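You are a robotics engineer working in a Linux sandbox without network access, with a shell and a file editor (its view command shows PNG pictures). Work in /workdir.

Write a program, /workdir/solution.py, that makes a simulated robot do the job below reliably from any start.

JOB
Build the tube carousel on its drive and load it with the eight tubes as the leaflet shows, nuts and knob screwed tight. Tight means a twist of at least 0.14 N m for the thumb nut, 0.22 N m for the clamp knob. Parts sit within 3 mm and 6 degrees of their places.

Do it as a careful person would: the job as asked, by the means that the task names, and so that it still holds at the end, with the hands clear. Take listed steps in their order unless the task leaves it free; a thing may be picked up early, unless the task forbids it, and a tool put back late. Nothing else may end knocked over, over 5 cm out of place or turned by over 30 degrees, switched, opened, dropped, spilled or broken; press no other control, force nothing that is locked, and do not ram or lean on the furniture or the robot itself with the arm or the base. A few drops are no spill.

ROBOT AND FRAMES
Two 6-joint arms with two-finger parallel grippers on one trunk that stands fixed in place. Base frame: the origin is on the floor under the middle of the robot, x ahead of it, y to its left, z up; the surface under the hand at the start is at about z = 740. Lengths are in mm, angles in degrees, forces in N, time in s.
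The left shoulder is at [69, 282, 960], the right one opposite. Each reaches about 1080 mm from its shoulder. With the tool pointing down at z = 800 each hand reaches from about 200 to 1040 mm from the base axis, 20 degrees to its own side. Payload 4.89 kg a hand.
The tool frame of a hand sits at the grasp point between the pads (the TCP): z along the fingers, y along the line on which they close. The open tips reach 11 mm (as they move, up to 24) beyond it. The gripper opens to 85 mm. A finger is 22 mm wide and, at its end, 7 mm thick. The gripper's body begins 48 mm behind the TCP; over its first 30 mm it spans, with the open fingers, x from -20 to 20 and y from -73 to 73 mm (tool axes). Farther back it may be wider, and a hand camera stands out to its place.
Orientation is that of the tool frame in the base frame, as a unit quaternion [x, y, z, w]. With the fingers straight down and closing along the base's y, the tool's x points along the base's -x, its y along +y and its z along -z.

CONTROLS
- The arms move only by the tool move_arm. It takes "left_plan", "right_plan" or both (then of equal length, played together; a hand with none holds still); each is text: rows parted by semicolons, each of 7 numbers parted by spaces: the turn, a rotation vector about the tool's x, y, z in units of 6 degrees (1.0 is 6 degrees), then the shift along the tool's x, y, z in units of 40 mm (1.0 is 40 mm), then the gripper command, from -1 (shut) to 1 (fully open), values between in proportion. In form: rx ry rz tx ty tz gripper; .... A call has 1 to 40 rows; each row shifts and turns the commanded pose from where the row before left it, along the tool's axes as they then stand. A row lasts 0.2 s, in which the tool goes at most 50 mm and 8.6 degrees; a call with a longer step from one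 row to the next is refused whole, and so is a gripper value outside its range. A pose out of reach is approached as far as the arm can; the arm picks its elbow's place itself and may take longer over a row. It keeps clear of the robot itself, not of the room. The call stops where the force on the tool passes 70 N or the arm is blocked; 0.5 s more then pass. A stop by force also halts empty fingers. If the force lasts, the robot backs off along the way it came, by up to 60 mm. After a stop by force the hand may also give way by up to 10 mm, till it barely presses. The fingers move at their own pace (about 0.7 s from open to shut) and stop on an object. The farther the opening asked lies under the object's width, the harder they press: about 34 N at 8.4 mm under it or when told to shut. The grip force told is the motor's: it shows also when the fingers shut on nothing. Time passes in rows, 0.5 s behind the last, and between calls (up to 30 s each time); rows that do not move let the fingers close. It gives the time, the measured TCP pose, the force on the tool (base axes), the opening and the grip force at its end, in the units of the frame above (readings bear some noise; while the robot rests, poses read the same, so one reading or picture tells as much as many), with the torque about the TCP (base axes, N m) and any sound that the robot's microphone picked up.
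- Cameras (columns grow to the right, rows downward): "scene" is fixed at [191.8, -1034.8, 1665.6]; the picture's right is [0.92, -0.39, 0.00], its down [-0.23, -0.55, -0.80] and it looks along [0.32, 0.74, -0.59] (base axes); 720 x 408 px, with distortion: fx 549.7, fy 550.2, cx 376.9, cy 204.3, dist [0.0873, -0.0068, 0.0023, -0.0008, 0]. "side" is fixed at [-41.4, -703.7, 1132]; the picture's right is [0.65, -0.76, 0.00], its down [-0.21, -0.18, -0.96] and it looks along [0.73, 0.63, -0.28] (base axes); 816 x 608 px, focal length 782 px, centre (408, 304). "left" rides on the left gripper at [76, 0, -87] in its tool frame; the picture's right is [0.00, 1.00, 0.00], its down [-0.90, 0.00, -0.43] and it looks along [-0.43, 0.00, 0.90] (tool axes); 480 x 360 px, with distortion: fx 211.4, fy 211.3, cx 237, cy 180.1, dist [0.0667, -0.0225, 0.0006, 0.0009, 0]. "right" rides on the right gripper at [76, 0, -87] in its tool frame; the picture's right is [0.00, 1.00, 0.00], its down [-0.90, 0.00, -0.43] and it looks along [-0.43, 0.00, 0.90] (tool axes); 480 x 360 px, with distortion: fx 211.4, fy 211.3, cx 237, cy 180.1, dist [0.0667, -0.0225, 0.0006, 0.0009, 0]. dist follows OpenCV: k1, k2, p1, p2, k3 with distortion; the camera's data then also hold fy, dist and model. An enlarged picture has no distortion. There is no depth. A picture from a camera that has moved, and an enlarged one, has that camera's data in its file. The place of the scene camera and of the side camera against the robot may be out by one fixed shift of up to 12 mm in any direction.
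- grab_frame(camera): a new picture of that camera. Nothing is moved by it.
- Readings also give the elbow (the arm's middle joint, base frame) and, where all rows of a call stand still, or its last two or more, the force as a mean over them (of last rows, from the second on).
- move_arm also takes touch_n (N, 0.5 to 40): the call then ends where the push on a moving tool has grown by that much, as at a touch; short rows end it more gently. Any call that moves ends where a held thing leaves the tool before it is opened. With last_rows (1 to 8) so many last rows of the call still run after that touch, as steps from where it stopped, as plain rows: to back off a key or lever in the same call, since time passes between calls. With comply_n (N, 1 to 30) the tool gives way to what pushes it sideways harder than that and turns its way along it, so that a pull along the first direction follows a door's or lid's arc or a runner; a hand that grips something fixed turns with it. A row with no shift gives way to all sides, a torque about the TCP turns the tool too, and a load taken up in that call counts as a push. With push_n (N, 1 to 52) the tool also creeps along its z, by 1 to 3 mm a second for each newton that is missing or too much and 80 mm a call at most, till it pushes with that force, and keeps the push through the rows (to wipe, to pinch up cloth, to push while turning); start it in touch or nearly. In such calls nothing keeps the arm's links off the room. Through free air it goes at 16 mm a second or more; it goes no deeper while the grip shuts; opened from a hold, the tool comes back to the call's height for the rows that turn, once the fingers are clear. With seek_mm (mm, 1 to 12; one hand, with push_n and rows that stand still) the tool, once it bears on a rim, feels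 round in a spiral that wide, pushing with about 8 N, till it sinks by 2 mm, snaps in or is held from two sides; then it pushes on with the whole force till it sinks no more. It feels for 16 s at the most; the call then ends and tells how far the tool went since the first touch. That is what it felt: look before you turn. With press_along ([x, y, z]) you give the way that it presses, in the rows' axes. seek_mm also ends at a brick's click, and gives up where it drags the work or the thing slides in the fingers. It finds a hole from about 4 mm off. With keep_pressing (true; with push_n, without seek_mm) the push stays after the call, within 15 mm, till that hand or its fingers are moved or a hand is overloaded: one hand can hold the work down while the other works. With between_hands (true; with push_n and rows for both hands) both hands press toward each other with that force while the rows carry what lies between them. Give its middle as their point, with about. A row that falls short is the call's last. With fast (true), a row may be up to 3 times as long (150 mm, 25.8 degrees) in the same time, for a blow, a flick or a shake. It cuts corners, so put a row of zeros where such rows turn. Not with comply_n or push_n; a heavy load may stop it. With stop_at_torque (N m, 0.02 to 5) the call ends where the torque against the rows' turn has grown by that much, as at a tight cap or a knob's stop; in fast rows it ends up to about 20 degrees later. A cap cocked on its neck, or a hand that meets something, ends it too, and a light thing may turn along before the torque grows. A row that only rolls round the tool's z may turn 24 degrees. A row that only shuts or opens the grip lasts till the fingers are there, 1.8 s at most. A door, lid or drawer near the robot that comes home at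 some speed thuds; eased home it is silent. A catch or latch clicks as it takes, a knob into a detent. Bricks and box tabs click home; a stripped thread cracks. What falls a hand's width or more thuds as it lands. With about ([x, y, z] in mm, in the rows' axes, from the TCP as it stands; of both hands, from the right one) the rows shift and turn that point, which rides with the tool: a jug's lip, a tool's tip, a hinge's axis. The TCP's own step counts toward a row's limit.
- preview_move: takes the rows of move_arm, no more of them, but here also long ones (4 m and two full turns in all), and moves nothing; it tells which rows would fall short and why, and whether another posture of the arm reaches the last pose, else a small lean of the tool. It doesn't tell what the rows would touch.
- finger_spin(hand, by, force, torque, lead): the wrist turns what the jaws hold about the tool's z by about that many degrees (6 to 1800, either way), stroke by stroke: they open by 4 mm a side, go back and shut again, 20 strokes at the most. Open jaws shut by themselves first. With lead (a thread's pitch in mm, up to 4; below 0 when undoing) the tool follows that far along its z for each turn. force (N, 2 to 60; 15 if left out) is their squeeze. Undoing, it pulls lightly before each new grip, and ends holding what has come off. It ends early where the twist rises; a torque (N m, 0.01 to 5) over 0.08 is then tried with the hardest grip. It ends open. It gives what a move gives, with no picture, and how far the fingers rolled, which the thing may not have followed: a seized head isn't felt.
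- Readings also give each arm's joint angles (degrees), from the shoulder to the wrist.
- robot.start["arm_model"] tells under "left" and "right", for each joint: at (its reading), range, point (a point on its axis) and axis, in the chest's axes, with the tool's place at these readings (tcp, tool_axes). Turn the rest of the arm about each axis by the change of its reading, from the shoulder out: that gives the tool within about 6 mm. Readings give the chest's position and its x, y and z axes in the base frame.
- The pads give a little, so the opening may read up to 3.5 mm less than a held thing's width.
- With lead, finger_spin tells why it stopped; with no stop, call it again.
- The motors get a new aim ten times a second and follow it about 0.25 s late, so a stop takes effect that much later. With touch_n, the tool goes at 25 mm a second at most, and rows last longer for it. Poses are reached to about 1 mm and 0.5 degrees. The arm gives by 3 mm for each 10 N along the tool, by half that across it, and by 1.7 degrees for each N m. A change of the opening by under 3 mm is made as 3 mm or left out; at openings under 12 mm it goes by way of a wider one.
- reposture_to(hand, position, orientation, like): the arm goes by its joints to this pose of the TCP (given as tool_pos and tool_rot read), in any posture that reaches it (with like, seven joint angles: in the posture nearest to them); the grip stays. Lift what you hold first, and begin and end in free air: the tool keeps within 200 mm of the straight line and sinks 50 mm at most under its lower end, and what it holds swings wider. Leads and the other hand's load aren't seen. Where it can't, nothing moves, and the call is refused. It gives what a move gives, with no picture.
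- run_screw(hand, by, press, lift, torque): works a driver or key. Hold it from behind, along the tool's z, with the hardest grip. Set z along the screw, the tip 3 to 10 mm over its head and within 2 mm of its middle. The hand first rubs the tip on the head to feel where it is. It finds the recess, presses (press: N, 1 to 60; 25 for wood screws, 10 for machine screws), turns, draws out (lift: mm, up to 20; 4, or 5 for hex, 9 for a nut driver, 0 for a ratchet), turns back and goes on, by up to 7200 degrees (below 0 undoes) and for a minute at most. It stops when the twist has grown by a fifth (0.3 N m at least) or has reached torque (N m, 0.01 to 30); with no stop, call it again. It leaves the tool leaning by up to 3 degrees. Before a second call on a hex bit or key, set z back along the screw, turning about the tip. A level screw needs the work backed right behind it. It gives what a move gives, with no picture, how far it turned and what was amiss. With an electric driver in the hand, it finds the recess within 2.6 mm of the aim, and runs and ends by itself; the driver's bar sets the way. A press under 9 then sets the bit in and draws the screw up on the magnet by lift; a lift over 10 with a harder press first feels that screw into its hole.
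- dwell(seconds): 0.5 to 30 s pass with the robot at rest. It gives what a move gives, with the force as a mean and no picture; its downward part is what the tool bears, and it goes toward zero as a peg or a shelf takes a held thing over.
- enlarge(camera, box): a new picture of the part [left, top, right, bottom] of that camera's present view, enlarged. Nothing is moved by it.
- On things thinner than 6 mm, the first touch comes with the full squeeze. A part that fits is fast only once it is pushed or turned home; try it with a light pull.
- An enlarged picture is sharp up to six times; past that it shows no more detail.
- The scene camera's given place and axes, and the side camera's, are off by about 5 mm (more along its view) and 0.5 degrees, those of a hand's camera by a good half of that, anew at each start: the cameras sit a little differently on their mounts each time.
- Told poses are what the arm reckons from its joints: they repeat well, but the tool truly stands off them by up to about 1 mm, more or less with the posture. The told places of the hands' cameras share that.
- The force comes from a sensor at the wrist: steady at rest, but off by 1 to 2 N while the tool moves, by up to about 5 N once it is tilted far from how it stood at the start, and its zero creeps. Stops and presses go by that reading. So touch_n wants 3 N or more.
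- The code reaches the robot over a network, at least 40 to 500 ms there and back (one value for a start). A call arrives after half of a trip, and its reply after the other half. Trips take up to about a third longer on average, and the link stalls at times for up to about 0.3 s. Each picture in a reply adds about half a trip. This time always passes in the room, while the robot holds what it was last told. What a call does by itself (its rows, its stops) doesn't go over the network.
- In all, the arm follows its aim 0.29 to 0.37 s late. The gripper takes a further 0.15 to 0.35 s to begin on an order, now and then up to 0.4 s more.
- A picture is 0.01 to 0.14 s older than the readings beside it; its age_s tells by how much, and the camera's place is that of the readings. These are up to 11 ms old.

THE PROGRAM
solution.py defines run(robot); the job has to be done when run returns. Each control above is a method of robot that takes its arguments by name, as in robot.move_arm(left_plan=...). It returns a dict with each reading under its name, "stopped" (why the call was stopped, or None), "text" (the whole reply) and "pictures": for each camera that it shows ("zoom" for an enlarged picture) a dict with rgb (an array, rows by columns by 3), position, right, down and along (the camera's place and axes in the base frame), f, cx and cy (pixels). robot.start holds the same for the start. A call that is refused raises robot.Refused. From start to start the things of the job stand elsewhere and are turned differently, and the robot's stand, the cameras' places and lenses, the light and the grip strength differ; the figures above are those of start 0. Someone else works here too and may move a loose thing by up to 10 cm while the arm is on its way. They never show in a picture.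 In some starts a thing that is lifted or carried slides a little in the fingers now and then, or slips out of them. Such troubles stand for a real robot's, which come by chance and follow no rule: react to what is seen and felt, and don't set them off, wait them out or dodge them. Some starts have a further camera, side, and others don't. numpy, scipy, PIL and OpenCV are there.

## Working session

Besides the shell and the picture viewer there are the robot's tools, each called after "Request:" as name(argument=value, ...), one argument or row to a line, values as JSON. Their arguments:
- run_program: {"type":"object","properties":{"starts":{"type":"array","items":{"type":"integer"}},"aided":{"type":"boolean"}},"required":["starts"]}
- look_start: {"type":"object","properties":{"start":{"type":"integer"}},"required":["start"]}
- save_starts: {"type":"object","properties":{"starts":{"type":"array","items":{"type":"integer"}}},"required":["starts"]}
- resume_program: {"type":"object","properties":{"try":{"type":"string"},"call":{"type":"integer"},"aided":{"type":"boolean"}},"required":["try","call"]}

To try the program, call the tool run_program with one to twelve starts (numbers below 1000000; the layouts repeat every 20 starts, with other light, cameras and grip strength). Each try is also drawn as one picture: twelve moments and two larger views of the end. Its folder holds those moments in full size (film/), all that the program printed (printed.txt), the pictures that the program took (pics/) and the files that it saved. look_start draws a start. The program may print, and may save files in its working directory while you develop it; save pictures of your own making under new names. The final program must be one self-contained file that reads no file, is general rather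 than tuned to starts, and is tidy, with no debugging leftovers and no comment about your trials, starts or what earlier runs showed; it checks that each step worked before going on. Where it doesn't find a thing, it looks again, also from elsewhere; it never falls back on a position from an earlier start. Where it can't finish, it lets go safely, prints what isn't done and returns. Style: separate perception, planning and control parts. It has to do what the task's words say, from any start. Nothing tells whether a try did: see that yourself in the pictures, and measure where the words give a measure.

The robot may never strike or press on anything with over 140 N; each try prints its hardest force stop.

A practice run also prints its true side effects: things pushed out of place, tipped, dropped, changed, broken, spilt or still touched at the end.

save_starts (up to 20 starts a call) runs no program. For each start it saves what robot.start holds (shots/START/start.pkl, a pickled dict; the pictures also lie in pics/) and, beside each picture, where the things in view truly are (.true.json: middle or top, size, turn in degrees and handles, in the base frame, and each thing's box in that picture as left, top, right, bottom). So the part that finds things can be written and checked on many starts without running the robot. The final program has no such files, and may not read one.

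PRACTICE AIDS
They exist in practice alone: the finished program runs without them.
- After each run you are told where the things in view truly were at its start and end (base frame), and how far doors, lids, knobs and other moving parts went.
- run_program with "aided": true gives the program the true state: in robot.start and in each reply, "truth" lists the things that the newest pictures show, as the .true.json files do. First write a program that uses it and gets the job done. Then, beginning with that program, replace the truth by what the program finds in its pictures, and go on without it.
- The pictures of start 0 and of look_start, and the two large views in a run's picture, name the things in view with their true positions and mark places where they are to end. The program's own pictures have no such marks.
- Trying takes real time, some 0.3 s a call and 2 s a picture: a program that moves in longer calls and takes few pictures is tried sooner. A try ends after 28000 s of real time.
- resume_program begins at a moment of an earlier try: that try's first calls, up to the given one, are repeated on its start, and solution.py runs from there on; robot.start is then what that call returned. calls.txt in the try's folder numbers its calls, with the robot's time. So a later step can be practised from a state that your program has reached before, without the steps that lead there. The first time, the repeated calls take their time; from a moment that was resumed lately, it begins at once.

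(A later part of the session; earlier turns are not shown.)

```bash
cd /workdir && cat src/10_edges.py src/20_shapes.py
```

```text
# ======================================================================================
# PERCEPTION: pictures, and fitting outlines of known shape to their edges
# ======================================================================================

ANY = np.zeros(3)                       # colour changes expected when stepping outward over an edge
BRIGHTER = unit([1, 1, 1])
DARKER = -BRIGHTER


class View:
    """An undistorted picture from a hand camera, balanced so that the table is a grey of brightness 1,
    with the solids that may hide what is looked for."""

    def __init__(self, picture, tool, mount, white, solids=()):
        self.rgb = np.asarray(picture["rgb"])
        self.f = float(picture["f"])
        self.centre = np.array([picture["cx"], picture["cy"]], float) - 0.5
        self.tool, self.camera, self.solids = tool, tool @ mount, solids
        self.size = np.array(self.rgb.shape[1::-1])
        balanced = np.minimum(self.rgb / np.asarray(white, float), 255 / max(white)).astype(np.float32)
        self.smooth = cv2.GaussianBlur(balanced, (0, 0), 0.9)
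        self.grad = [cv2.Sobel(self.smooth, cv2.CV_32F, *d, ksize=3) / 8 for d in ((1, 0), (0, 1))]
        power = (self.grad[0] ** 2 + self.grad[1] ** 2).sum(2)
        self.noise = max(float(np.sqrt(np.median(power))), 0.003)

    def project(self, points):
        q = self.camera.local(points)
        return q[..., :2] / np.maximum(q[..., 2:], 1.0) * self.f + self.centre

    def pixel_size(self, points):
        return np.maximum(self.camera.local(points)[..., 2], 1.0) / self.f

    def on_level(self, pixels, z):
        q = (np.asarray(pixels, float) - self.centre) / self.f
        ray = np.concatenate([q, np.ones_like(q[..., :1])], -1) @ self.camera.R.T
        return self.camera.p + ray * (z - self.camera.p[2]) / np.minimum(ray[..., 2:], -1e-3)

    def shows(self, pixels):
        return np.all((pixels >= 3) & (pixels <= self.size - 4), -1)

    def sees(self, points):
        seen = self.shows(self.project(points))
        for solid in self.solids:
            seen &= ~solid.blocks(self.camera.p, points)
        return seen

    @staticmethod
    def sample(image, pixels):
        flat = np.asarray(pixels, np.float32).reshape(-1, 2)
        padded = np.zeros((-(-len(flat) // 1024) * 1024, 2), np.float32)
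        padded[:len(flat)] = flat
        values = cv2.remap(image, padded.reshape(-1, 1024, 2), None, cv2.INTER_LINEAR,
                           borderMode=cv2.BORDER_REPLICATE)
        return values.reshape(len(padded), -1)[:len(flat)].reshape(np.shape(pixels)[:-1] + image.shape[2:])


class Outline:
    """Points on a model's edges, each with its outward and its running direction and its colour change."""

    def __init__(self, points, outward, along, change):
        self.points = np.asarray(points, float)
        self.outward, self.along, self.change = (
            np.broadcast_to(np.asarray(v, float), self.points.shape) for v in (outward, along, change))

    def placed(self, pose):
        return Outline(pose.apply(self.points), self.outward @ pose.R.T, self.along @ pose.R.T, self.change)

    def only(self, keep):
        return Outline(self.points[keep], self.outward[keep], self.along[keep], self.change[keep])


def joined(*outlines):
    return Outline(*(np.concatenate([getattr(o, name) for o in outlines])
                     for name in ("points", "outward", "along", "change")))


def circle(centre, radius, change=ANY, count=24):
    angles = 360 * (np.arange(count) + 0.5) / count
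    return Outline(centre + radius * heading(angles), heading(angles), heading(angles + 90), change)


def line(start, end, outward, change=ANY, count=12):
    share = (np.arange(count)[:, None] + 0.5) / count
    start, end = np.asarray(start, float), np.asarray(end, float)
    return Outline(start + share * (end - start), outward, unit(end - start), change)


def polygon(corners, change=ANY, count=12):
    corners = np.asarray(corners, float)
    return joined(*(line(a, b, unit((a + b) / 2 - corners.mean(0)), change, count)
                    for a, b in zip(corners, np.roll(corners, 1, 0))))


def rims(eye, centre, radius, near, far, change=ANY, count=24):
    """A circle whose side facing the point eye lies at the level near, and the rest at the level far."""
    rim = circle(at_height(centre, 0), radius, change, count)
    rim.points[:, 2] = np.where(((eye - rim.points) * rim.outward).sum(1) > 0, near, far)
    return rim


def flanks(eye, centre, radius, low, high, change=ANY, count=8):
    """The two lines that bound an upright cylinder as it is seen from the point eye."""
    spread = np.degrees(np.arccos(min(radius / max(flat_distance(eye, centre), 1e-6), 1.0)))
    sides = [heading(bearing(eye - at_height(centre, 0)) + s * spread) for s in (-1, 1)]
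    return joined(*(line(at_height(centre, low) + radius * s, at_height(centre, high) + radius * s, s, change,
                         count) for s in sides))


def silhouette(eye, radius, low, high, change=ANY, centre=(0, 0), count=40):
    """All that bounds an upright cylinder as it is seen from the point eye."""
    arcs = []
    for level, face_seen in ((low, eye[2] < low), (high, eye[2] > high)):
        rim = circle(at_height(centre, level), radius, change, count)
        arcs.append(rim.only((((eye - rim.points) * rim.outward).sum(1) > 0) != face_seen))
    seen_length = (high - low) * flat_distance(eye, centre) / np.linalg.norm(eye - at_height(centre, high))
    points = int(min(seen_length / (6.3 * radius), 0.4) * count)
    return joined(*arcs, flanks(eye, centre, radius, low, high, change, points))


def image_normals(view, outline):
    """Pixels of the outline, and the unit normals there that point outward in the picture."""
    pixels = view.project(outline.points)
    run = unit(view.project(outline.points + 0.1 * outline.along) - pixels)
    normal = np.stack([run[:, 1], -run[:, 0]], 1)
    out = view.project(outline.points + 0.1 * outline.outward) - pixels
    return pixels, normal * np.where((normal * out).sum(1) < 0, -1, 1)[:, None]


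def edge_slopes(view, pixels, normal, change):
    """The expected colour change across and along edges at these pixels; where none is expected any counts."""
    gx, gy = (view.sample(g, pixels) for g in view.grad)
    nx, ny = normal[..., :1], normal[..., 1:]
    across, lengthwise = gx * nx + gy * ny, gx * ny - gy * nx
    expected = np.any(change != 0, -1)
    return (np.where(expected, (across * change).sum(-1), np.linalg.norm(across, axis=-1)),
            np.where(expected, np.abs((lengthwise * change).sum(-1)), np.linalg.norm(lengthwise, axis=-1)))


def agreement(view, outline, shifts):
    """For each shift of the outline, about how many of its points have an edge running along them."""
    _, normal = image_normals(view, outline)
    pixels = view.project(outline.points + shifts[:, None])
    across, lengthwise = edge_slopes(view, pixels, normal, outline.change)
    power = across ** 2 + lengthwise ** 2 + (4 * view.noise) ** 2
    return (view.shows(pixels) * (across * np.abs(across) - lengthwise ** 2) / power).sum(1)


def find_edges(view, outline, reach):
    """For each point the pixel of the best edge within reach (mm), its normal, and whether there is one."""
    pixels, normal = image_normals(view, outline)
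    span = np.maximum(reach / view.pixel_size(outline.points), 2.0)
    ticks = np.linspace(-1, 1, 33)
    probes = pixels[:, None] + (span[:, None] * ticks)[..., None] * normal[:, None]
    response, lengthwise = edge_slopes(view, probes, normal[:, None], outline.change[:, None])
    mid = response[:, 1:-1]
    peak = (mid >= response[:, :-2]) & (mid > response[:, 2:]) & (mid > 2 * view.noise)
    peak &= lengthwise[:, 1:-1] < 0.7 * mid
    merit = peak * np.sqrt(np.maximum(mid, 0)) * np.exp(-ticks[1:-1] ** 2)
    rows, best = np.arange(len(pixels)), merit.argmax(1) + 1
    before, at, after = (response[rows, best + k] for k in (-1, 0, 1))
    vertex = np.clip(0.5 * (before - after) / np.minimum(before - 2 * at + after, -1e-9), -1, 1)
    found = pixels + normal * (span * (ticks[best] + vertex * (ticks[1] - ticks[0])))[:, None]
    return found, normal, (merit.max(1) > 0) & view.shows(found)


def fit_edges(view, outline, place, firmness, reaches):
    """Adjusts parameters, each tied to zero by its firmness, until the outline at place(parameters) lies on
    the picture's edges. Returns the pose and the share of the outline that has an edge right there."""
    params, tie = np.zeros(len(firmness)), np.diag(np.square(firmness) + 1e-6)
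    for reach in reaches:
        placed = outline.placed(place(params))
        found, normal, valid = find_edges(view, placed, reach)
        if valid.sum() < 10:
            return place(params), 0.0
        scale = view.pixel_size(placed.points)

        def misses(p):
            return (scale * ((view.project(place(p).apply(outline.points)) - found) * normal).sum(1))[valid]

        miss = misses(params)
        slope = np.stack([(misses(params + 0.01 * e) - miss) / 0.01 for e in np.eye(len(params))], 1)
        step = np.zeros(len(params))
        for width in reach * np.array([1, 0.6, 0.4, 0.3, 0.3]):
            weight = 1 / (1 + ((miss + slope @ step) / width) ** 2) ** 2
            step = -np.linalg.solve(slope.T @ (weight[:, None] * slope) + tie,
                                    slope.T @ (weight * miss) + tie @ params)
        params = params + step
    on_edge = np.abs(misses(params)) < 0.3 + 0.6 * scale[valid]
    return place(params), on_edge.sum() / len(valid)


# ======================================================================================
# PERCEPTION: how the things look, and where they are
# ======================================================================================

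COLOURS = {                             # range of hue, least saturation, change toward a grey background
    "red": ((-18, 10), 0.40, unit([-2, 1, 1])),
    "orange": ((10, 30), 0.42, unit([-1, 0, 1])),
    "brass": ((31, 68), 0.22, unit([-2, -1, 3])),
    "cream": ((26, 62), 0.13, unit([-2, -1, 3])),
    "teal": ((165, 208), 0.28, unit([2, -1, -1])),
    "blue": ((208, 242), 0.32, unit([2, 1, -3])),
}
BODIES = {                              # radius and levels of what bounds a round part, and its bore
    RING: (21.9, 0.8, 11.8, 9.0), SPACER: (9.0, 0.5, 39.6, 4.5), NUT: (10.6, 4.3, 14.0, 3.3),
    KNOB: (19.5, 9.6, 22.0, 0.0), BLUE_TUBE: (9.15, 81.6, 99.6, 0.0), CREAM_TUBE: (9.15, 81.6, 99.6, 0.0)}


def table_colour(rgb):
    """The table's colour in a picture whose upper middle shows little else."""
    rows, columns = rgb.shape[:2]
    return np.median(rgb[rows // 9:rows // 2, columns // 4:3 * columns // 4].reshape(-1, 3), 0)


def has_colour(rgb, colour):
    """Which of these balanced pixels (rows by columns by 3) are of the colour."""
    hue, saturation, value = np.moveaxis(cv2.cvtColor(rgb, cv2.COLOR_RGB2HSV), -1, 0)
    if colour in ("black", "grey"):
        return (saturation < 0.3) & ((value < 0.62) == (colour == "black"))
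    (low, high), least, _ = COLOURS[colour]
    return ((hue - low) % 360 <= high - low) & (saturation > least) & (value > 0.25)


def part_shape(kind):
    """The function that gives a part's outline as seen from a point, both in the part's frame."""
    def round_part(eye):
        radius, low, high, bore = BODIES[kind]
        body = silhouette(eye, radius, low, high, COLOURS[kind.colour][2])
        return joined(body, circle(high * Z, bore, ANY, 14)) if bore else body

    def lower_disc(eye):
        return joined(rims(eye, (0, 0), 90, 0.5, 7.7, BRIGHTER, 72), circle(48 * Z, 15.6, DARKER, 32),
                      polygon(at_height((0, 0), 48) + 8.84 * heading([45, 135, 225, 315]), BRIGHTER, 5),
                      *(circle(p + 8 * Z, 9.5, ANY, 14) for p in POCKETS),
                      *(flanks(eye, s, 3, 53, 62, DARKER, 5) for s in STUDS))

    def upper_disc(eye):
        return joined(rims(eye, (0, 0), 90, 0.3, 3.7, ANY, 72), circle(22 * Z, 15.7), circle(22 * Z, 4.6),
                      *(rims(eye, p, 8.5, 0, 3, ANY, 18) for p in POCKETS),
                      *(rims(eye, s, 3.7, 0, 3, ANY, 8) for s in STUDS))

    return {LOWER_DISC: lower_disc, UPPER_DISC: upper_disc}.get(kind, round_part)


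def drive_shape(eye):
    return joined(rims(eye, (0, 0), 55.5, 26, 30, COLOURS["teal"][2], 48),
                  polygon([(-70, -75, 7), (70, -75, 7), (70, 75, 7), (-70, 75, 7)]),
                  polygon([(-103, 0, 9), (-66.6, 14, 9), (-66.6, -14, 9)], COLOURS["brass"][2]))


def screw_shape(eye):
    return joined(circle(0 * Z, 2.0, BRIGHTER), circle(0 * Z, 4.1))


def rack_shape(eye):
    return joined(polygon([(-44, -98, 35), (44, -98, 35), (44, 98, 35), (-44, 98, 35)]),
                  *(silhouette(eye, 9.15, 86, 104, ANY, p, 14) for p in RACK_PLACES))


def leaflet_shape(eye):
    return polygon([(0, -210, 0), (303, -210, 0), (303, 210, 0), (0, 210, 0)], DARKER, 40).placed(LEAFLET_SHEET)


@dataclass
class Sighting:
    pose: Pose
    quality: float          # the share of its visible outline that lies on edges
    visible: float          # the share of its outline that is in sight

    def holds(self, quality, visible=0.5):
        return self.quality >= quality and self.visible >= visible


def best_guess(view, shape, guesses, reach, directions=(X, Y)):
    """The pose, within reach of one of the guesses along the directions, at which the shape agrees best."""
    step = max(1.2 * float(view.pixel_size(guesses[0].p)), 0.4, reach / 24)
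    ticks = step * np.arange(-np.ceil(reach / step), np.ceil(reach / step) + 1)
    shifts = np.stack(np.meshgrid(*[ticks] * len(directions)), -1).reshape(-1, len(directions)) @ directions
    outlines = (shape(guess.local(view.camera.p)).placed(guess) for guess in guesses)
    scores = np.array([agreement(view, outline, shifts) for outline in outlines])
    guess, shift = np.unravel_index(scores.argmax(), scores.shape)
    return guesses[guess].shifted(shifts[shift])


def refine(view, shape, guess, firmness, frame=None, reach=2.0):
    """Fits the shape from a guess. firmness maps the free ones among the shifts (0 to 2) and the turns
    (3 to 5) of the frame, by default an upright one at the guess, to how firmly each is tied to the guess."""
    frame = frame or Pose(guess.p)
    in_frame, free = frame.inverse() @ guess, np.eye(6)[list(firmness)]
    outline = shape(guess.local(view.camera.p))
    visible = view.sees(guess.apply(outline.points))
    if visible.sum() < 10:
        return Sighting(guess, 0.0, visible.mean())
    finest = max(0.5, 1.5 * float(view.pixel_size(guess.p)))
    pose, quality = fit_edges(view, outline.only(visible), lambda p: frame.nudged(p @ free) @ in_frame,
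                              list(firmness.values()), np.geomspace(max(reach, finest), finest, 5))
    return Sighting(pose, quality, visible.mean())


def locate(view, shape, guess, reach, turns=None):
    """Finds the shape within reach of the guess at the same level; with turns, also turned by any of them."""
    guesses = [Pose(guess.p, turn(Z, angle) @ guess.R) for angle in ((0,) if turns is None else turns)]
    rough = best_guess(view, shape, guesses, reach)
    return refine(view, shape, rough, {0: 0, 1: 0} if turns is None else {0: 0, 1: 0, 5: 0})


def locate_in_grip(view, kind, guess):
    """Finds a held part. It may have slid straight down; only if that doesn't explain the picture has it
    also shifted sideways or swung about the line on which the pads close."""
    shape = part_shape(kind)
    rough = best_guess(view, shape, [guess.shifted(-6 * Z)], 12, [Z])
    slid = refine(view, shape, rough, {0: 2, 1: 2, 2: 0.02, 5: 0.05}, reach=3)
    grip = Pose(rough.apply(kind.grip_level * Z), view.tool.R)
    swung = refine(view, shape, rough, {0: 0.25, 1: 0.2, 2: 0.05, 3: 0.5, 4: 0.1, 5: 0.15}, grip, reach=4)
    return swung if swung.quality > slid.quality + 0.12 else slid


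def colour_share(view, kind, pose):
    """The share of a part's top that shows its colour."""
    if kind.period:
        points = np.concatenate([r * heading(np.arange(0, 360, 45.0)) + kind.floor * Z for r in (45, 70)])
    else:
        radius, _, high, bore = BODIES[kind]
        points = (0.45 * radius + 0.55 * bore) * heading(np.arange(0, 360, 30.0)) + high * Z
    points = pose.apply(points)
    colours = view.sample(view.smooth, view.project(points))
    glare = (kind.colour == "brass") & (colours[:, 0] > 0.97 * view.smooth.max()) & (colours[:, 0] > 1.25)
    matches = (has_colour(colours[None], kind.colour)[0] | glare)[view.sees(points)]
    return matches.mean() if len(matches) else 0.0


def blobs(view, colour, level, least_area):
    """Where patches of the colour would be if they lay at this level, the largest first (areas in mm2)."""
    _, _, stats, centres = cv2.connectedComponentsWithStats(has_colour(view.smooth, colour).astype(np.uint8))
    points = view.on_level(centres[1:], level)
    areas = stats[1:, cv2.CC_STAT_AREA] * view.pixel_size(points) ** 2
    return [points[i] for i in np.argsort(-areas)
            if areas[i] > least_area and flat_distance(points[i], view.camera.p) < 600]


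def disc_spots(view):
    """Where on the table the rim of a disc may show, the likeliest first."""
    pixels = np.stack(np.meshgrid(*(np.arange(20, n - 20, 1.5) for n in view.size)), -1).reshape(-1, 2)
    centres = view.on_level(pixels, TABLE + 3)
    centres = centres[view.sees(centres)]
    middle = view.on_level(view.centre, TABLE + 3)
    scores = agreement(view, circle(middle, 90, ANY, 36), centres - middle) / 36
    spots = []
    while len(spots) < 3 and scores.max(initial=0) > 0.25:
        spots.append(centres[scores.argmax()])
        scores[np.linalg.norm(centres - spots[-1], axis=1) < 90] = 0
    rim = circle(0 * Z, 90, ANY, 48)
    return [spot for spot in spots if refine(view, lambda eye: rim, Pose(spot), {0: 0, 1: 0}, reach=4).holds(0.35)]


def candidates(view, kinds):
    """Groups of kinds that look alike from afar, each with the places where one of them may be."""
    discs = [kind for kind in kinds if kind.period]
    if discs:
        yield discs, disc_spots(view)
    for colour in dict.fromkeys(kind.colour for kind in kinds if not kind.period):
        alike = [kind for kind in STEPS if kind.colour == colour]
        yield alike, blobs(view, colour, TABLE + min(alike[0].height, 40) / 2 + 2, 50)


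def is_part(view, kind, sighting):
    return sighting.holds(0.35, 0.3) and colour_share(view, kind, sighting.pose) > 0.5


def recognise(view, spot, kinds):
    """The part, of one of these kinds, that stands on the table near the spot, or None."""
    found = []
    for kind in kinds:
        turns = np.arange(0, kind.period, 3.0) if kind.period else None
        sighting = locate(view, part_shape(kind), Pose(at_height(spot, TABLE)), 6 if kind.period else 14, turns)
        if is_part(view, kind, sighting) and sighting.holds(0.35 if kind.period else 0.45, 0.72):
            found.append((sighting.quality, Part(kind, sighting.pose)))
    return max(found, key=lambda entry: entry[0])[1] if found else None


def find_drive(view):
    sightings = [locate(view, drive_shape, Pose(at_height(p, TABLE)), 12, np.arange(0, 360, 6.0))
                 for p in blobs(view, "teal", TABLE + 28, 3000)[:3]]
    return max(sightings, key=lambda s: s.quality * s.visible, default=None)


def find_rack(view):
    guesses = [Pose(at_height(p - place, TABLE)) for p in blobs(view, "blue", TABLE + 95, 120)[:6]
               for place in RACK_PLACES]
    if not guesses:
        return None
    return locate(view, rack_shape, best_guess(view, rack_shape, guesses, 8), 3, np.arange(-6, 7, 2.0))


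def find_leaflet(view, drive):
    """The leaflet stands behind the drive and faces the robot."""
    guesses = [upright(drive.p + (170, y, 0), yaw) for y in (-280, -180, -80) for yaw in np.arange(-12, 13, 1.5)]
    rough = best_guess(view, leaflet_shape, guesses, 70)
    return refine(view, leaflet_shape, rough, {0: 0, 1: 0, 5: 0}, reach=6)


def calibrate(screws, drive):
    """The camera's place on the tool and the drive's pose that best explain where the drive's screws showed.

    screws lists, for each sighting, the view, the screw's number and where the view seemed to show it.
    """
    nominal = screws[0][0].tool.inverse() @ screws[0][0].camera

    def unpack(p):
        return nominal.nudged(p[:6]), drive.nudged([p[6], p[7], 0, 0, 0, p[8]])

    def misses(p):
        mount, pose = unpack(p)
        errors = []
        for view, number, point in screws:
            seen, expected = view.camera.local(point), (view.tool @ mount).local(pose.apply(SCREWS[number]))
            errors.append(expected[:2] - seen[:2] * expected[2] / seen[2])
        return np.concatenate([*errors, 0.2 * p[:6] / (2, 2, 2, 0.25, 0.25, 0.25)])

    result = least_squares(misses, np.zeros(9), loss="soft_l1", f_scale=0.3)
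    return (*unpack(result.x), float(np.median(np.abs(result.fun[:-6]))))
```

```bash
cd /workdir && cat src/30_planning.py src/40_control.py
```

```text
# ======================================================================================
# PLANNING: what is in the way, by which route a hand goes, and how it takes a part
# ======================================================================================

TRAVEL_MARGIN = 25.0        # room kept all round while a hand travels
LEAST_MARGIN = 3.0          # room needed where it takes or leaves a part ...
AMPLE_MARGIN = 14.0         # ... and the room there beyond which more is no better
JAW_PLAY = 12.0             # by how much the jaws open wider than a part
HOVER = 20.0                # how far a carried part stops above its entry
TILTS = (0, 15, -15, 30, -30, 45, -45, 55, -55)


class Bench:
    """What is known to stand on the bench."""

    def __init__(self):
        self.drive = self.rack = self.leaflet = None
        self.loose, self.fitted = [], []

    def fixtures(self):
        known = ((self.drive, DRIVE_SOLIDS), (self.rack, RACK_SOLIDS + WALL_SOLIDS), (self.leaflet, LEAFLET_SOLIDS))
        return [solid.placed(pose) for pose, solids in known if pose for solid in solids]

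    def solids(self, without=None):
        parts = [part for part in self.loose + self.fitted if part is not without]
        return self.fixtures() + [solid for part in parts for solid in part.solids()]

    def holds(self, point):
        """Whether the point lies over the table, between its edges and the walls."""
        return np.all(self.rack.local(point)[:2] > TABLE_EDGES) and all(
            solid.placed(self.rack).distance(point) > 0 for solid in WALL_SOLIDS)

    def missing(self, kind):
        return len(STEPS[kind]) - sum(part.kind is kind for part in self.loose + self.fitted)

    def complete(self):
        return all(self.missing(kind) <= 0 for kind in STEPS)

    def stock(self, kind):
        return [part for part in self.loose if part.kind is kind]

    def carousel_solids(self, kinds):
        """The solids that the carousel will have once the parts of these kinds are on it."""
        return [solid.placed(self.drive @ Pose(spot + kind.seat * Z))
                for kind in kinds for spot in STEPS[kind] for solid in kind.solids]

    def free_spot(self, part):
        """The roomy place on the table, in front of the drive, that is nearest to the part."""
        ahead, aside = np.meshgrid(np.arange(-260, -40, 20.0), np.arange(-340, 341, 20.0))
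        spots = self.drive.apply(np.stack([ahead, aside, 0 * ahead], -1).reshape(-1, 3))
        solids = self.solids(without=part) + self.carousel_solids(STEPS)
        room = np.min([solid.distance(spots + z * Z) for solid in solids for z in (0, 50)], 0) - part.kind.radius
        return spots[np.argmax(10 * np.minimum(room, 65) - np.linalg.norm(spots - part.pose.p, axis=1))]


@lru_cache(maxsize=None)
def hand_balls(opening):
    """The hand as balls (middle and radius) in the tool's frame; its boxes count as points on their faces."""
    points = np.concatenate([solid.hull(max(7.0, min(solid.half))) for solid in gripper_solids(opening)])
    return np.concatenate([np.c_[points, np.zeros(len(points))], HOUSING])


class Body:
    """An arm with its hand and what that holds (a part with its pose in the tool's frame), among solids."""

    def __init__(self, side, opening, solids, load=None):
        self.side, self.solids = side, solids
        points = np.concatenate([solid.hull(10) for solid in load.solids()]) if load else np.zeros((0, 3))
        self.balls = np.concatenate([hand_balls(round(opening)), np.c_[points, np.zeros(len(points))]])

    def room(self, tools):
        """For each pose of the tool the distance to the nearest solid, up to twice the travel margin."""
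        arms = [Arm(self.side, tool) for tool in tools]
        hands = np.array([tool.apply(self.balls[:, :3]) for tool in tools])
        links, origins = np.array([arm.balls for arm in arms]), np.array([tool.p for tool in tools])
        room = np.full(len(tools), 2 * TRAVEL_MARGIN)
        for solid in self.solids:
            room = np.minimum(room, (solid.distance(links[..., :3]) - links[..., 3]).min(1))
            near = solid.distance(origins) < 260
            if near.any():
                room[near] = np.minimum(room[near], (solid.distance(hands[near]) - self.balls[:, 3]).min(1))
        above_table = (hands[..., 2] - self.balls[:, 3]).min(1) > TABLE + 1
        return np.where(above_table & np.array([arm.possible for arm in arms]), room, -1000.0)


def between(side, start, end, step=40.0, twist=8.0):
    """Poses from start to end in even steps; the wrist rolls the way that stays within its range."""
    def coordinates(tool):
        lean, arm = swing(-Z, tool.axis), Arm(side, tool)
        yaw, expected = bearing(-(turn(-lean) @ tool.R)[:, 0]), arm.bearing + arm.roll
        return np.r_[tool.p, lean, expected + wrap(yaw - expected)]

    first = coordinates(start)
    change = coordinates(end) - first
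    count = int(max(np.linalg.norm(change[:3]) / step, (np.linalg.norm(change[3:6]) + abs(change[6])) / twist)) + 1
    states = first + change * np.arange(1, count + 1)[:, None] / count
    return [Pose(state[:3], turn(state[3:6]) @ pointing_down(state[6])) for state in states]


def way_out(side, tool, level, slant):
    """The tool raised to the level, straight up or slanting back along its axis, and leaned away from the
    shoulder as far as it takes to stay within reach."""
    tool = tool.shifted(max(level - tool.p[2], 0) * (tool.axis / tool.axis[2] if slant else Z))
    across = heading(Arm(side, tool).bearing - 90)
    leaned = (Pose(tool.p, turn(across, lean) @ tool.R) for lean in range(0, 41, 5))
    return next((pose for pose in leaned if Arm(side, pose).stretch < 0.97), tool)


def route(body, start, goal):
    """The lowest list of waypoints on which the body gets to the goal with room to spare, or None."""
    end_room = body.room([start, goal])

    def clear(waypoints):
        tools = [start] + [tool for a, b in zip([start] + waypoints, waypoints)
                           for tool in between(body.side, a, b, 15, 6)]
        places = np.array([tool.p for tool in tools])
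        needed = np.full(len(tools), TRAVEL_MARGIN)
        for end, room in zip((start, goal), end_room):
            away = np.hypot(*(places - end.p)[:, :2].T) + [np.linalg.norm(end.turn_to(t)) / 2 for t in tools]
            needed = np.minimum(needed, min(0.7 * room, room - 1, AMPLE_MARGIN) + 0.2 * away)
        return np.all(body.room(tools[::4]) >= needed[::4]) and np.all(body.room(tools) >= needed)

    if end_room[1] < 0:
        return None
    if clear([goal]):
        return [goal]
    for detour in (False, True):
        for level in np.arange(min(start.p[2], goal.p[2]), 1140, 30):
            hub = [Pose((480, 150 * SIDES[body.side], level), pointing_down())] if detour else []
            for leaving, arriving in ((0, 0), (1, 0), (0, 1)):
                waypoints = [way_out(body.side, start, level, leaving), *hub,
                             way_out(body.side, goal, level, arriving), goal]
                if clear(waypoints):
                    return waypoints
    return None


@dataclass
class Berth:
    """Where a part is to be let go."""
    pose: Pose
    entry: float            # the level of its underside at which it first meets something there
    spot: np.ndarray = None     # its place on the carousel, if it goes there

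    def at(self, level):
        return Pose(at_height(self.pose.p, level), self.pose.R)

    def within(self, carousel, kind):
        """The same berth on a carousel that was measured to stand in this frame."""
        yaw = self.pose.yaw + (wrap(carousel.yaw - self.pose.yaw, kind.period) if kind.period else 0)
        return replace(self, pose=upright(at_height(carousel.apply(self.spot), self.pose.p[2]), yaw))


@dataclass
class Transfer:
    """How one hand moves a part to a berth."""
    part: Part
    side: str
    grip: Pose              # the tool in the part's frame
    lift: np.ndarray        # the way from there to where the hand waits and looks
    berth: Berth
    cost: float


def grasp(part, spin, tilt):
    """The tool's pose that grips the part, spun about its axis and tilted about the closing line."""
    kind = part.kind
    axes = part.pose.R @ turn(Z, spin) @ turn(Y, tilt) @ pointing_down()
    tool = Pose(part.pose.apply(kind.grip_level * Z) - kind.grip_depth * axes[:, 2], axes)
    tips = tool.apply([(x, 0, tip_reach(kind.grip_width)) for x in (-PAD_HALF, PAD_HALF)])
    floor = part.pose.p[2] + kind.floor if part.standing else part.middle[2] - kind.radius
    return tool.shifted(max(floor + 2.5 - tips[:, 2].min(), 0) * Z)


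def cheapest(body, options, target=None):
    """The best of the options, each a cost, a choice and the tool's poses on the way. Lack of room adds to
    the cost, and so does a target that the camera can't see from the last pose."""
    best = (np.inf, None)
    for cost, choice, tools in sorted(options, key=lambda option: option[0]):
        if cost >= best[0]:
            break
        room = body.room(tools[:1])[0]
        if room < LEAST_MARGIN or cost + 4 * (AMPLE_MARGIN - room) >= best[0]:
            continue
        room = min(room, body.room(tools[1:]).min())
        cost += 4 * max(AMPLE_MARGIN - room, 0)
        if target is not None and any(solid.blocks((tools[-1] @ CAMERA).p, target)[0] for solid in body.solids):
            cost += 40
        if room >= LEAST_MARGIN and cost < best[0]:
            best = (cost, choice)
    return best


def ways_to_take(side, part, tilt):
    kind = part.kind
    rise = max(45, kind.height - kind.grip_level + 30)
    for spin in np.arange(0, 360, (kind.period or 15) if part.standing else 180):
        tool = grasp(part, spin, tilt)
        if tool.axis[2] > -0.5 or not Arm(side, tool).possible:
            continue
        for slant in (0, 1) if tilt and kind not in TUBES else (0,):
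            lift = rise * (tool.axis / tool.axis[2] if slant else Z)
            beyond = [way_out(side, tool, tool.p[2] + rise + more, slant) for more in (120, 80, 40)]
            yield (15 * slant + 0.06 * abs(Arm(side, tool).roll), (part.pose.inverse() @ tool, lift),
                   [tool, *beyond, *(tool.shifted(share * lift) for share in (0.25, 0.5, 0.75, 1))])


def ways_to_leave(side, kind, grip, berths):
    for berth in berths:
        for spin in np.arange(0, 360, kind.period or 15):
            spun = replace(berth, pose=berth.pose @ Pose(R=turn(Z, spin)))
            tools = [spun.at(level) @ grip for level in np.linspace(berth.pose.p[2], berth.entry + HOVER, 6)]
            yield 0.06 * abs(Arm(side, tools[0]).roll), spun, tools


def plan_transfer(part, berths, solids):
    """The best way to take the part and leave it at one of the berths, or None."""
    best = None
    for side in sorted(SIDES, key=lambda side: -SIDES[side] * part.pose.p[1]):
        body = Body(side, part.kind.grip_width + JAW_PLAY, solids)
        crossing = 0.25 * max(-SIDES[side] * part.pose.p[1], 0)
        for tilt in TILTS:
            cost = crossing + 1.5 * abs(tilt)
            if best and cost >= best.cost:
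                break
            taking, way = cheapest(body, ways_to_take(side, part, tilt), part.pose.apply([part.kind.grip_level * Z]))
            leaving, berth = cheapest(body, ways_to_leave(side, part.kind, way[0], berths)) if way else (0, None)
            if berth and (best is None or cost + taking + leaving < best.cost):
                best = Transfer(part, side, *way, berth, cost + taking + leaving)
    return best


# ======================================================================================
# CONTROL: the hands
# ======================================================================================

WAITING = {"left": (400, 330, 1060), "right": (400, -380, 1060)}
STROKE = 320.0              # the wrist's roll in one stroke of spinning a nut down


class Setback(Exception):
    """Something didn't go as planned; after a new look the step can be tried again."""


class Hand:
    """One arm with its gripper and its camera."""

    def __init__(self, robot, side, bench):
        self.robot, self.side, self.bench = robot, side, bench
        self.lens = robot.start["pictures"][side]
        self.mount, self.white = CAMERA, None
        self.bias = np.zeros(3)     # from the tool's reading to its steadier place as the pictures tell it
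        self.drive = None           # where this hand finds the drive
        self.load = None            # the part that it holds, with its pose in the tool's frame
        self.asked = WIDE_OPEN
        self.read(robot.start)

    def read(self, reply):
        axes = Rotation.from_quat(reply[f"{self.side}_tool_rot"]).as_matrix()
        self.pose = Pose(reply[f"{self.side}_tool_pos"] + self.bias, axes)
        self.opening = reply[f"{self.side}_width"]

    @property
    def held_pose(self):
        return self.pose @ self.load.pose

    def solids(self):
        opening = max(self.opening, self.load.kind.grip_width if self.load else 0) + 1
        return [solid.placed(self.pose) for solid in gripper_solids(opening)]

    def look(self, points=None, solids=()):
        """A picture, enlarged on the points if there are any; the solids and the fingers may be in the way."""
        size = np.array(self.lens["rgb"].shape[1::-1], float)
        middle = half = size / 2
        if points is not None:
            local = (self.pose @ self.mount).local(points)
            rays = np.clip(local[:, :2] / np.maximum(local[:, 2:], 20), -1.2, 1.2)
            rays *= 1 + np.polyval([*self.lens["dist"][1::-1], 0], (rays ** 2).sum(1, keepdims=True))
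            pixels = np.clip(rays * self.lens["f"] + (self.lens["cx"], self.lens["cy"]), 0, size)
            half = half * np.clip(((np.ptp(pixels, axis=0) + 8) / size).max(), 1 / 6, 1)
            middle = np.clip((pixels.min(0) + pixels.max(0)) / 2, half, size - half)
        corners = [int(round(n)) for n in (*(middle - half), *(middle + half))]
        picture = self.robot.enlarge(camera=self.side, box=corners)["pictures"]["zoom"]
        axes = Rotation.from_matrix(np.array([picture[name] for name in ("right", "down", "along")]).T)
        told = Pose(picture["position"], axes.as_matrix()) @ CAMERA.inverse()
        self.bias += 0.4 * (told.p - self.pose.p)
        self.pose = told
        if self.white is None:
            self.white = table_colour(picture["rgb"])
        return View(picture, told, self.mount, self.white, [*solids, *self.solids()])

    def follow(self, tools, **options):
        """Takes the tool through these poses, one for each row. Tells why it was stopped, if it was."""
        rows = [" ".join(f"{n:.5f}" for n in (*a.turn_to(b) / 6, *a.local(b.p) / 40, 2 * self.asked / WIDE_OPEN - 1))
                for a, b in zip([self.pose] + tools, tools)]
        for first in range(0, len(rows), 40):
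            reply = self.robot.move_arm(**{f"{self.side}_plan": ";".join(rows[first:first + 40])}, **options)
            self.read(reply)
            if self.load and self.opening < self.load.kind.grip_width - 4.5:
                name, self.load = self.load.kind.name, None
                raise Setback(f"the {name} slipped out of the fingers")
            if reply["stopped"]:
                return reply["stopped"]
        return None

    def move(self, *waypoints):
        """Goes through free air from waypoint to waypoint, and comes to rest at each."""
        tools = [self.pose]
        for waypoint in waypoints:
            leg = between(self.side, tools[-1], waypoint, 32 if self.load else 45)
            if len(leg) > 1 or waypoint is waypoints[-1] or np.linalg.norm(waypoint.p - tools[-1].p) > 2:
                tools += leg + [waypoint] * 2
        stopped = self.follow(tools[1:])
        if stopped:
            raise Setback(f"the {self.side} arm was stopped: {stopped}")

    def travel(self, goal, opening=None):
        """Goes to the goal round what stands on the bench, its fingers opening as asked on the way."""
        self.asked = self.asked if opening is None else opening
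        body = Body(self.side, self.load.kind.grip_width if self.load else self.asked, self.bench.solids(), self.load)
        waypoints = route(body, self.pose, goal)
        if waypoints is None:
            raise Setback(f"the {self.side} hand has no clear way to {goal.p.round()}")
        self.move(*waypoints)

    def wait_aside(self):
        place = Pose(WAITING[self.side], pointing_down())
        if np.linalg.norm(self.pose.p - place.p) > 10:
            self.travel(place, WIDE_OPEN)

    def feel(self, *legs, force=8.0):
        """Goes slowly along the legs, each a pose and a step, and tells whether it touched something."""
        tools = [self.pose]
        for goal, step in legs:
            tools += between(self.side, tools[-1], goal, step)
        return bool(self.follow(tools[1:], touch_n=force))

    def seek(self):
        """Feels round for the opening while pressing down lightly, and sinks into it."""
        self.follow([self.pose] * 2, push_n=10, seek_mm=4, press_along=list(-self.pose.R[2]))

    def set_jaws(self, opening):
        self.asked = float(np.clip(opening, 0, WIDE_OPEN))
        self.follow([self.pose])

    def grip(self, kind, squeeze):
        self.set_jaws(kind.grip_width - squeeze)
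        if not -4.5 < self.opening - kind.grip_width < 2.5:
            raise Setback(f"the fingers closed to {self.opening} mm, not on the {kind.name}")

    def release(self):
        width, self.load = self.load.kind.grip_width, None
        self.set_jaws(width + JAW_PLAY)

    def roll(self, degrees, advance=0.0, **options):
        """Rolls the tool about its axis, clockwise seen from behind, while it advances along it."""
        count = int(abs(degrees) / 23.5) + 1
        step, tools = Pose(advance / count * Z, turn(Z, degrees / count)), [self.pose]
        for _ in range(count):
            tools.append(tools[-1] @ step)
        return self.follow(tools[1:], **options)

    def spin_down(self, kind, centre, strokes):
        """Runs a nut or knob down its thread in long, light strokes. The wrist starts rolled fully back."""
        for _ in range(strokes):
            self.grip(kind, 4)
            resisted = self.roll(Arm(self.side, self.pose).roll + STROKE / 2, stop_at_torque=0.1)
            self.set_jaws(kind.grip_width + 9)
            centre = centre - kind.pitch * STROKE / 360 * Z
            if resisted:
                break
            self.roll(Arm(self.side, self.pose).roll - STROKE / 2)
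            self.follow([Pose(centre, pointing_down(self.pose.yaw + 180))])

    def tighten(self, kind):
        """Turns the nut or knob between the open fingers until it is tight; tells whether it got so."""
        for _ in range(4):
            reply = self.robot.finger_spin(hand=self.side, by=720, lead=kind.pitch, torque=kind.torque)
            self.read(reply)
            self.asked = min(self.opening, WIDE_OPEN)
            if "rose to the torque" in reply["text"]:
                return True
        return False
```

```bash
cd /workdir && cat src/45_scout.py src/50_job.py
```

```text
# ======================================================================================
# LOOKING ROUND: where the hands go to see, and what is concluded
# ======================================================================================

OVERVIEWS = ((620, 20, 1060), (520, 200, 1100), (520, -60, 1100), (680, 120, 1100))
STATIONS = {"left": ((170, 330), (0, 320), (-240, 300), (-100, 30)),        # ahead of and beside the drive
            "right": ((0, -280), (-240, -280), (170, -330), (60, -30))}
STATION_LEVEL = 1080.0
CALIBRATION = ((0, 1040), (110, 915), (0, 915), (-110, 915))                # the tool's yaw and level


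class Scout:
    """Finds the things of the job with the hands' cameras, and keeps the bench's record of them true."""

    def __init__(self, hands, bench):
        self.hands, self.bench = hands, bench

    def engage(self, side):
        """The hand of that side, once the other one is out of its way."""
        for hand in self.hands.values():
            if hand.side != side:
                hand.wait_aside()
        return self.hands[side]

    def take_stock(self):
        for side in ("right", "left"):
            self.hands[side].wait_aside()
            self.hands[side].look()
        self.find_fixtures(self.engage("left"))
        for side in SIDES:
            hand = self.engage(side)
            self.calibrate_hand(hand)
            if side == "left":
                self.bench.drive = hand.drive
                self.find_fixtures(hand)
                self.find_tubes(hand)
            for station in STATIONS[side][:3]:
                if not self.bench.complete():
                    self.scan_from(hand, station)
        self.search(self.bench.complete, yaws=(0,))

    def find_fixtures(self, hand):
        bench = self.bench
        for place in OVERVIEWS:
            hand.travel(Pose(place, pointing_down()), WIDE_OPEN)
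            view = hand.look()
            drive, rack = find_drive(view), find_rack(view)
            if drive and rack and drive.holds(0.4) and rack.holds(0.25, 0.4):
                leaflet = find_leaflet(view, drive.pose)
                if leaflet.holds(0.3, 0.2):
                    bench.drive, bench.leaflet = hand.drive or drive.pose, leaflet.pose
                    bench.rack = Pose(rack.pose.p, bench.drive.R)
                    return
        raise Setback("the drive, the rack and the leaflet aren't to be seen")

    def calibrate_hand(self, hand):
        """Learns from the drive's four screws how the camera sits on the hand, and where the drive is."""
        drive, seen = self.bench.drive, []
        for yaw, level in CALIBRATION:
            hand.travel(Pose(at_height(drive.p, level), pointing_down(yaw)), WIDE_OPEN)
            for number, screw in enumerate(drive.apply(SCREWS)):
                view = hand.look(screw + 12 * heading([45, 135, 225, 315]))
                sighting = locate(view, screw_shape, Pose(screw), 9)
                if sighting.holds(0.4, 0.9):
                    seen.append((view, number, sighting.pose.p))
        if len(seen) < 9:
            raise Setback("the drive's screws aren't to be seen")
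        mount, drive, error = calibrate(seen, drive)
        if error > 0.5:
            raise Setback(f"the {hand.side} camera's pictures don't agree with one another")
        hand.mount, hand.drive = mount, drive

    def find_tubes(self, hand):
        bench = self.bench
        hand.travel(Pose(at_height(bench.rack.p, 1020), pointing_down()), WIDE_OPEN)
        view = hand.look(bench.rack.apply(box((-55, -110, 35), (55, 110, 105)).hull()))
        bench.rack = Pose(locate(view, rack_shape, bench.rack, 8).pose.p, bench.rack.R)
        for place in bench.rack.apply(RACK_PLACES):
            kind = max(TUBES, key=lambda kind: colour_share(view, kind, Pose(place)))
            if colour_share(view, kind, Pose(place)) > 0.4:
                bench.loose.append(Part(kind, Pose(place)))

    def scan_from(self, hand, station, yaw=0.0):
        place = at_height(self.bench.drive.apply((*station, 0)), STATION_LEVEL)
        hand.travel(way_out(hand.side, Pose(place, pointing_down(yaw)), STATION_LEVEL, False), WIDE_OPEN)
        self.scan(hand)

    def scan(self, hand):
        """Strikes from the record the loose parts that have gone from view, and enters new ones."""
        bench = self.bench
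        view = hand.look()
        for part in [part for part in bench.loose if part.standing and part.kind not in TUBES]:
            view.solids = bench.solids(without=part) + hand.solids()
            if (view.sees(part.solids()[0].hull()).all() and colour_share(view, part.kind, part.pose) < 0.3
                    and not self.sight(hand, part, 6)):
                bench.loose.remove(part)
        for kinds, spots in candidates(view, [kind for kind in STEPS if bench.missing(kind) > 0]):
            for spot in spots:
                view.solids = bench.solids() + hand.solids()
                if bench.holds(spot) and view.sees(spot[None])[0]:
                    self.identify(hand, spot, kinds)

    def identify(self, hand, spot, kinds):
        reach = max(kind.radius for kind in kinds) + 22
        view = hand.look(cylinder(reach, TABLE, TABLE + max(kind.height for kind in kinds), spot).hull(),
                         self.bench.solids())
        part = recognise(view, spot, kinds)
        if part and all(np.linalg.norm(part.middle - other.middle) > 0.8 * (part.kind.radius + other.kind.radius)
                        for other in self.bench.loose):
            self.bench.loose.append(part)

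    def search(self, found, yaws=(0, 70, -70)):
        """Looks the bench over, from more and more sides, until found() holds."""
        for yaw, side in product(yaws, SIDES):
            for station in reversed(STATIONS[side]):
                if found():
                    return
                with suppress(Setback):
                    self.scan_from(self.engage(side), station, yaw)

    def view_of(self, hand, part, reach):
        points = np.concatenate([solid.hull() for solid in part.solids()])
        load = Part(hand.load.kind, hand.held_pose).solids() if hand.load else []
        return hand.look(np.concatenate([points + reach * way for way in (X, -X, Y, -Y)]),
                         self.bench.solids(without=part) + load)

    def sight(self, hand, part, reach):
        """Measures anew where the part is; tells whether it is within reach of where it was thought to be."""
        view = self.view_of(hand, part, reach)
        sighting = locate(view, part_shape(part.kind), part.pose, reach, (-6, -3, 0, 3, 6) if part.kind.period else None)
        if not is_part(view, part.kind, sighting):
            return False
        part.pose = sighting.pose
        return True

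    def sight_load(self, hand):
        """Measures anew how the held part sits in the fingers."""
        kind = hand.load.kind
        points = np.concatenate([solid.hull() for solid in Part(kind, hand.held_pose).solids()])
        view = hand.look(np.concatenate([points + 4 * Z, points - 16 * Z]))
        sighting = locate_in_grip(view, kind, hand.held_pose)
        if not sighting.holds(0.3, 0.3):
            raise Setback(f"the {kind.name} isn't in the fingers as it should be")
        hand.load.pose = hand.pose.inverse() @ sighting.pose

    def carousel_frame(self, hand):
        """The frame, on the table, of what is built so far: by its uppermost disc, if that can be seen."""
        discs = [part for part in self.bench.fitted if part.kind.period]
        if not discs:
            return hand.drive
        disc = discs[-1]
        seen = not hand.load.kind.period and self.sight(hand, disc, 2)
        return upright(at_height(disc.pose.p if seen else hand.drive.p, TABLE),
                       hand.drive.yaw + wrap(disc.pose.yaw - hand.drive.yaw, disc.kind.period))


# ======================================================================================
# THE JOB
# ======================================================================================

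ATTEMPTS = 6


class Job:
    def __init__(self, robot):
        self.bench = Bench()
        self.hands = {side: Hand(robot, side, self.bench) for side in SIDES}
        self.scout = Scout(self.hands, self.bench)
        self.working = self.hands["left"]
        self.open_spots = {kind: list(spots) for kind, spots in STEPS.items()}

    def carry_out(self):
        self.scout.take_stock()
        for step, kind in enumerate(STEPS):
            if kind.period:
                self.clear_footprint(list(STEPS)[:step], kind)
            while self.open_spots[kind]:
                self.persist(self.install, kind)

    def persist(self, action, *arguments):
        for attempts_left in reversed(range(ATTEMPTS)):
            try:
                return action(*arguments)
            except Setback as trouble:
                if not attempts_left:
                    raise
                print(f"Trying again: {trouble}.")
                with suppress(Setback):
                    self.regroup()

    def regroup(self):
        """Gets the working hand empty and clear, and looks at how things lie round it now."""
        hand = self.working
        self.empty(hand)
        self.scout.scan(hand)
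        hand.travel(way_out(hand.side, Pose(hand.pose.p, pointing_down()), 1000, False), WIDE_OPEN)
        self.scout.scan(hand)

    def empty(self, hand):
        if not hand.load:
            hand.set_jaws(max(hand.asked, hand.opening + 8))
        hand.feel((way_out(hand.side, hand.pose, min(hand.pose.p[2] + 70, 980), False), 5), force=20)
        if hand.load:
            part = Part(hand.load.kind, hand.held_pose)
            berth = self.table_berth(part)
            self.put(hand, part, replace(berth, pose=upright(berth.pose.p, part.pose.yaw)))
            self.withdraw(hand, berth)

    def berths(self, kind):
        drive = self.bench.drive
        return [Berth(drive @ Pose(spot + (kind.seat + kind.glide + kind.thread) * Z), TABLE + kind.entry, spot)
                for spot in self.open_spots[kind]]

    def table_berth(self, part):
        return Berth(Pose(self.bench.free_spot(part)), TABLE)

    def clear_footprint(self, done, disc):
        """Moves aside the parts that would be hard to get at once this disc is on the drive."""
        later = [kind for kind in STEPS if kind not in done and kind is not disc]
        for part in [part for part in self.bench.loose if part.kind in later and part.kind not in TUBES]:
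            if flat_distance(part.pose.p, self.bench.drive.p) > 190:
                continue
            others = [solid for other in self.bench.loose if other is not part and other.kind in later
                      for solid in other.solids()]
            built = self.bench.fixtures() + self.bench.carousel_solids(list(STEPS)[:list(STEPS).index(part.kind)])
            plan = plan_transfer(part, self.berths(part.kind), others + built)
            if plan is None or plan.cost > 60:
                try:
                    self.set_aside(part)
                except Setback as trouble:
                    print(f"Left for later: {trouble}.")
                    self.regroup()

    def set_aside(self, part):
        plan = plan_transfer(part, [self.table_berth(part)], self.bench.solids(without=part))
        if plan is None:
            raise Setback(f"the {part.kind.name} can't be got at")
        hand = self.pick(plan)
        self.put(hand, part, plan.berth)
        self.withdraw(hand, plan.berth)

    def install(self, kind):
        """Takes a loose part of the kind to one of its places on the carousel."""
        bench = self.bench
        self.scout.search(lambda: bench.stock(kind))
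        parts = bench.stock(kind)
        if not parts:
            raise Setback(f"no {kind.name} is to be seen")
        plans = (plan_transfer(part, self.berths(kind), bench.solids(without=part)) for part in parts)
        plan = next(filter(None, plans), None)
        if plan is None:
            return self.set_aside(parts[0])
        part, hand = plan.part, self.pick(plan)
        berth = self.put(hand, part, plan.berth)
        if kind.thread:
            self.screw_down(hand, part, berth)
        self.withdraw(hand, berth)
        self.confirm(hand, part, berth)

    def pick(self, plan):
        part, kind = plan.part, plan.part.kind
        hand = self.working = self.scout.engage(plan.side)
        hand.travel((part.pose @ plan.grip).shifted(plan.lift), kind.grip_width + JAW_PLAY)
        if not self.scout.sight(hand, part, 8):
            self.bench.loose.remove(part)
            raise Setback(f"the {kind.name} isn't where it was seen")
        tool = part.pose @ plan.grip
        if hand.feel((tool.shifted(0.85 * plan.lift), 5), (tool.shifted(0.1 * plan.lift), 5), (tool, 2)):
            if np.linalg.norm(hand.pose.p - tool.p) > 3:
                raise Setback(f"the fingers met something on their way to the {kind.name}")
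        hand.grip(kind, kind.squeeze)
        self.scout.sight(hand, part, 3)
        self.bench.loose.remove(part)
        hand.load = Part(kind, hand.pose.inverse() @ part.pose)
        if hand.feel((hand.pose.shifted(plan.lift), 5), force=25):
            hand.release()
            raise Setback(f"the {kind.name} doesn't come free")
        return hand

    def put(self, hand, part, berth):
        """Lowers the held part into the berth and lets it go there. Returns the berth as it was found."""
        kind = part.kind
        hand.travel(berth.at(berth.entry + HOVER) @ hand.load.pose.inverse())
        for twist in (0, 0, 1.2, -1.2) if kind.period else (0, 0, 0):
            self.scout.sight_load(hand)
            if berth.spot is not None:
                berth = berth.within(self.scout.carousel_frame(hand), kind)
            if self.lower(hand, replace(berth, pose=berth.pose @ Pose(R=turn(Z, twist)))):
                part.pose = berth.pose
                hand.release()
                self.bench.loose.append(part)
                return berth
            hand.feel((hand.pose.shifted((berth.entry + HOVER - hand.held_pose.p[2]) * Z), 5), force=25)
        raise Setback(f"the {kind.name} doesn't go into its place")

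    def lower(self, hand, berth):
        """Lowers the held part by touch, and tells whether it got all the way down."""
        kind, grip, rest = hand.load.kind, hand.load.pose.inverse(), berth.pose.p[2]
        end = rest if kind.glide and berth.spot is not None else rest - 3

        def sink(berth):
            legs = [(berth.at(level) @ grip, step) for level, step in ((berth.entry - 3, 2), (rest + 4, 5), (end, 1.5))
                    if end <= level < hand.held_pose.p[2] and (step != 5 or level < berth.entry - 3)]
            if legs:
                hand.feel(*legs)
            return hand.held_pose.p[2] < rest + 2

        hand.move(berth.at(berth.entry + 5) @ grip)
        if sink(berth):
            return True
        if berth.spot is None:
            return False
        blocked_at = hand.held_pose.p[2]
        hand.seek()
        return hand.held_pose.p[2] < blocked_at - 1.5 and sink(replace(berth, pose=Pose(at_height(hand.held_pose.p, rest), hand.held_pose.R)))

    def withdraw(self, hand, berth):
        hand.move(hand.pose.shifted(max(berth.entry + HOVER - berth.pose.p[2], 45) * Z))

    def screw_down(self, hand, part, berth):
        """Takes the nut or knob afresh, right on its axis, spins it down and tightens it."""
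        kind = part.kind
        level = berth.pose.p[2] + kind.grip_level + kind.grip_depth
        hand.move(hand.pose.shifted(25 * Z))
        above = Pose(at_height(part.pose.p, level + 25), pointing_down())
        hand.travel(Pose(above.p, pointing_down(Arm(hand.side, above).bearing + STROKE / 2)))
        if not self.scout.sight(hand, part, 3):
            raise Setback(f"the {kind.name} didn't stay on its thread")
        centre = at_height(part.pose.p, level)
        hand.feel((Pose(centre, hand.pose.R), 4))
        hand.spin_down(kind, centre, int((360 * kind.thread / kind.pitch - 200) / STROKE))
        hand.roll(Arm(hand.side, hand.pose).roll)
        if not hand.tighten(kind):
            raise Setback(f"the {kind.name} doesn't get tight")

    def confirm(self, hand, part, berth):
        """Checks by eye that the part sits in its place, and enters it as fitted."""
        kind = part.kind
        seat = part.pose = berth.at(TABLE + kind.seat)
        if not self.scout.sight(hand, part, 5) or flat_distance(part.pose.p, seat.p) > (4 if kind in TUBES else 2.2):
            raise Setback(f"the {kind.name} doesn't sit in its place")
        self.bench.loose.remove(part)
        self.bench.fitted.append(part)
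        self.open_spots[kind] = [spot for spot in self.open_spots[kind] if spot is not berth.spot]

    def stand_down(self):
        """Lets go safely, and takes both hands clear."""
        with suppress(Setback):
            if self.working.load:
                self.empty(self.working)
        for hand in self.hands.values():
            with suppress(Setback):
                hand.wait_aside()

    def undone(self):
        return ", ".join(f"{len(spots)} x {kind.name}" for kind, spots in self.open_spots.items() if spots)


def run(robot):
    job = Job(robot)
    try:
        job.carry_out()
        print("The carousel is built, tightened and loaded.")
    except (Setback, robot.Refused) as trouble:
        print(f"Stopped: {trouble}. Not fitted: {job.undone()}.")
    job.stand_down()
```

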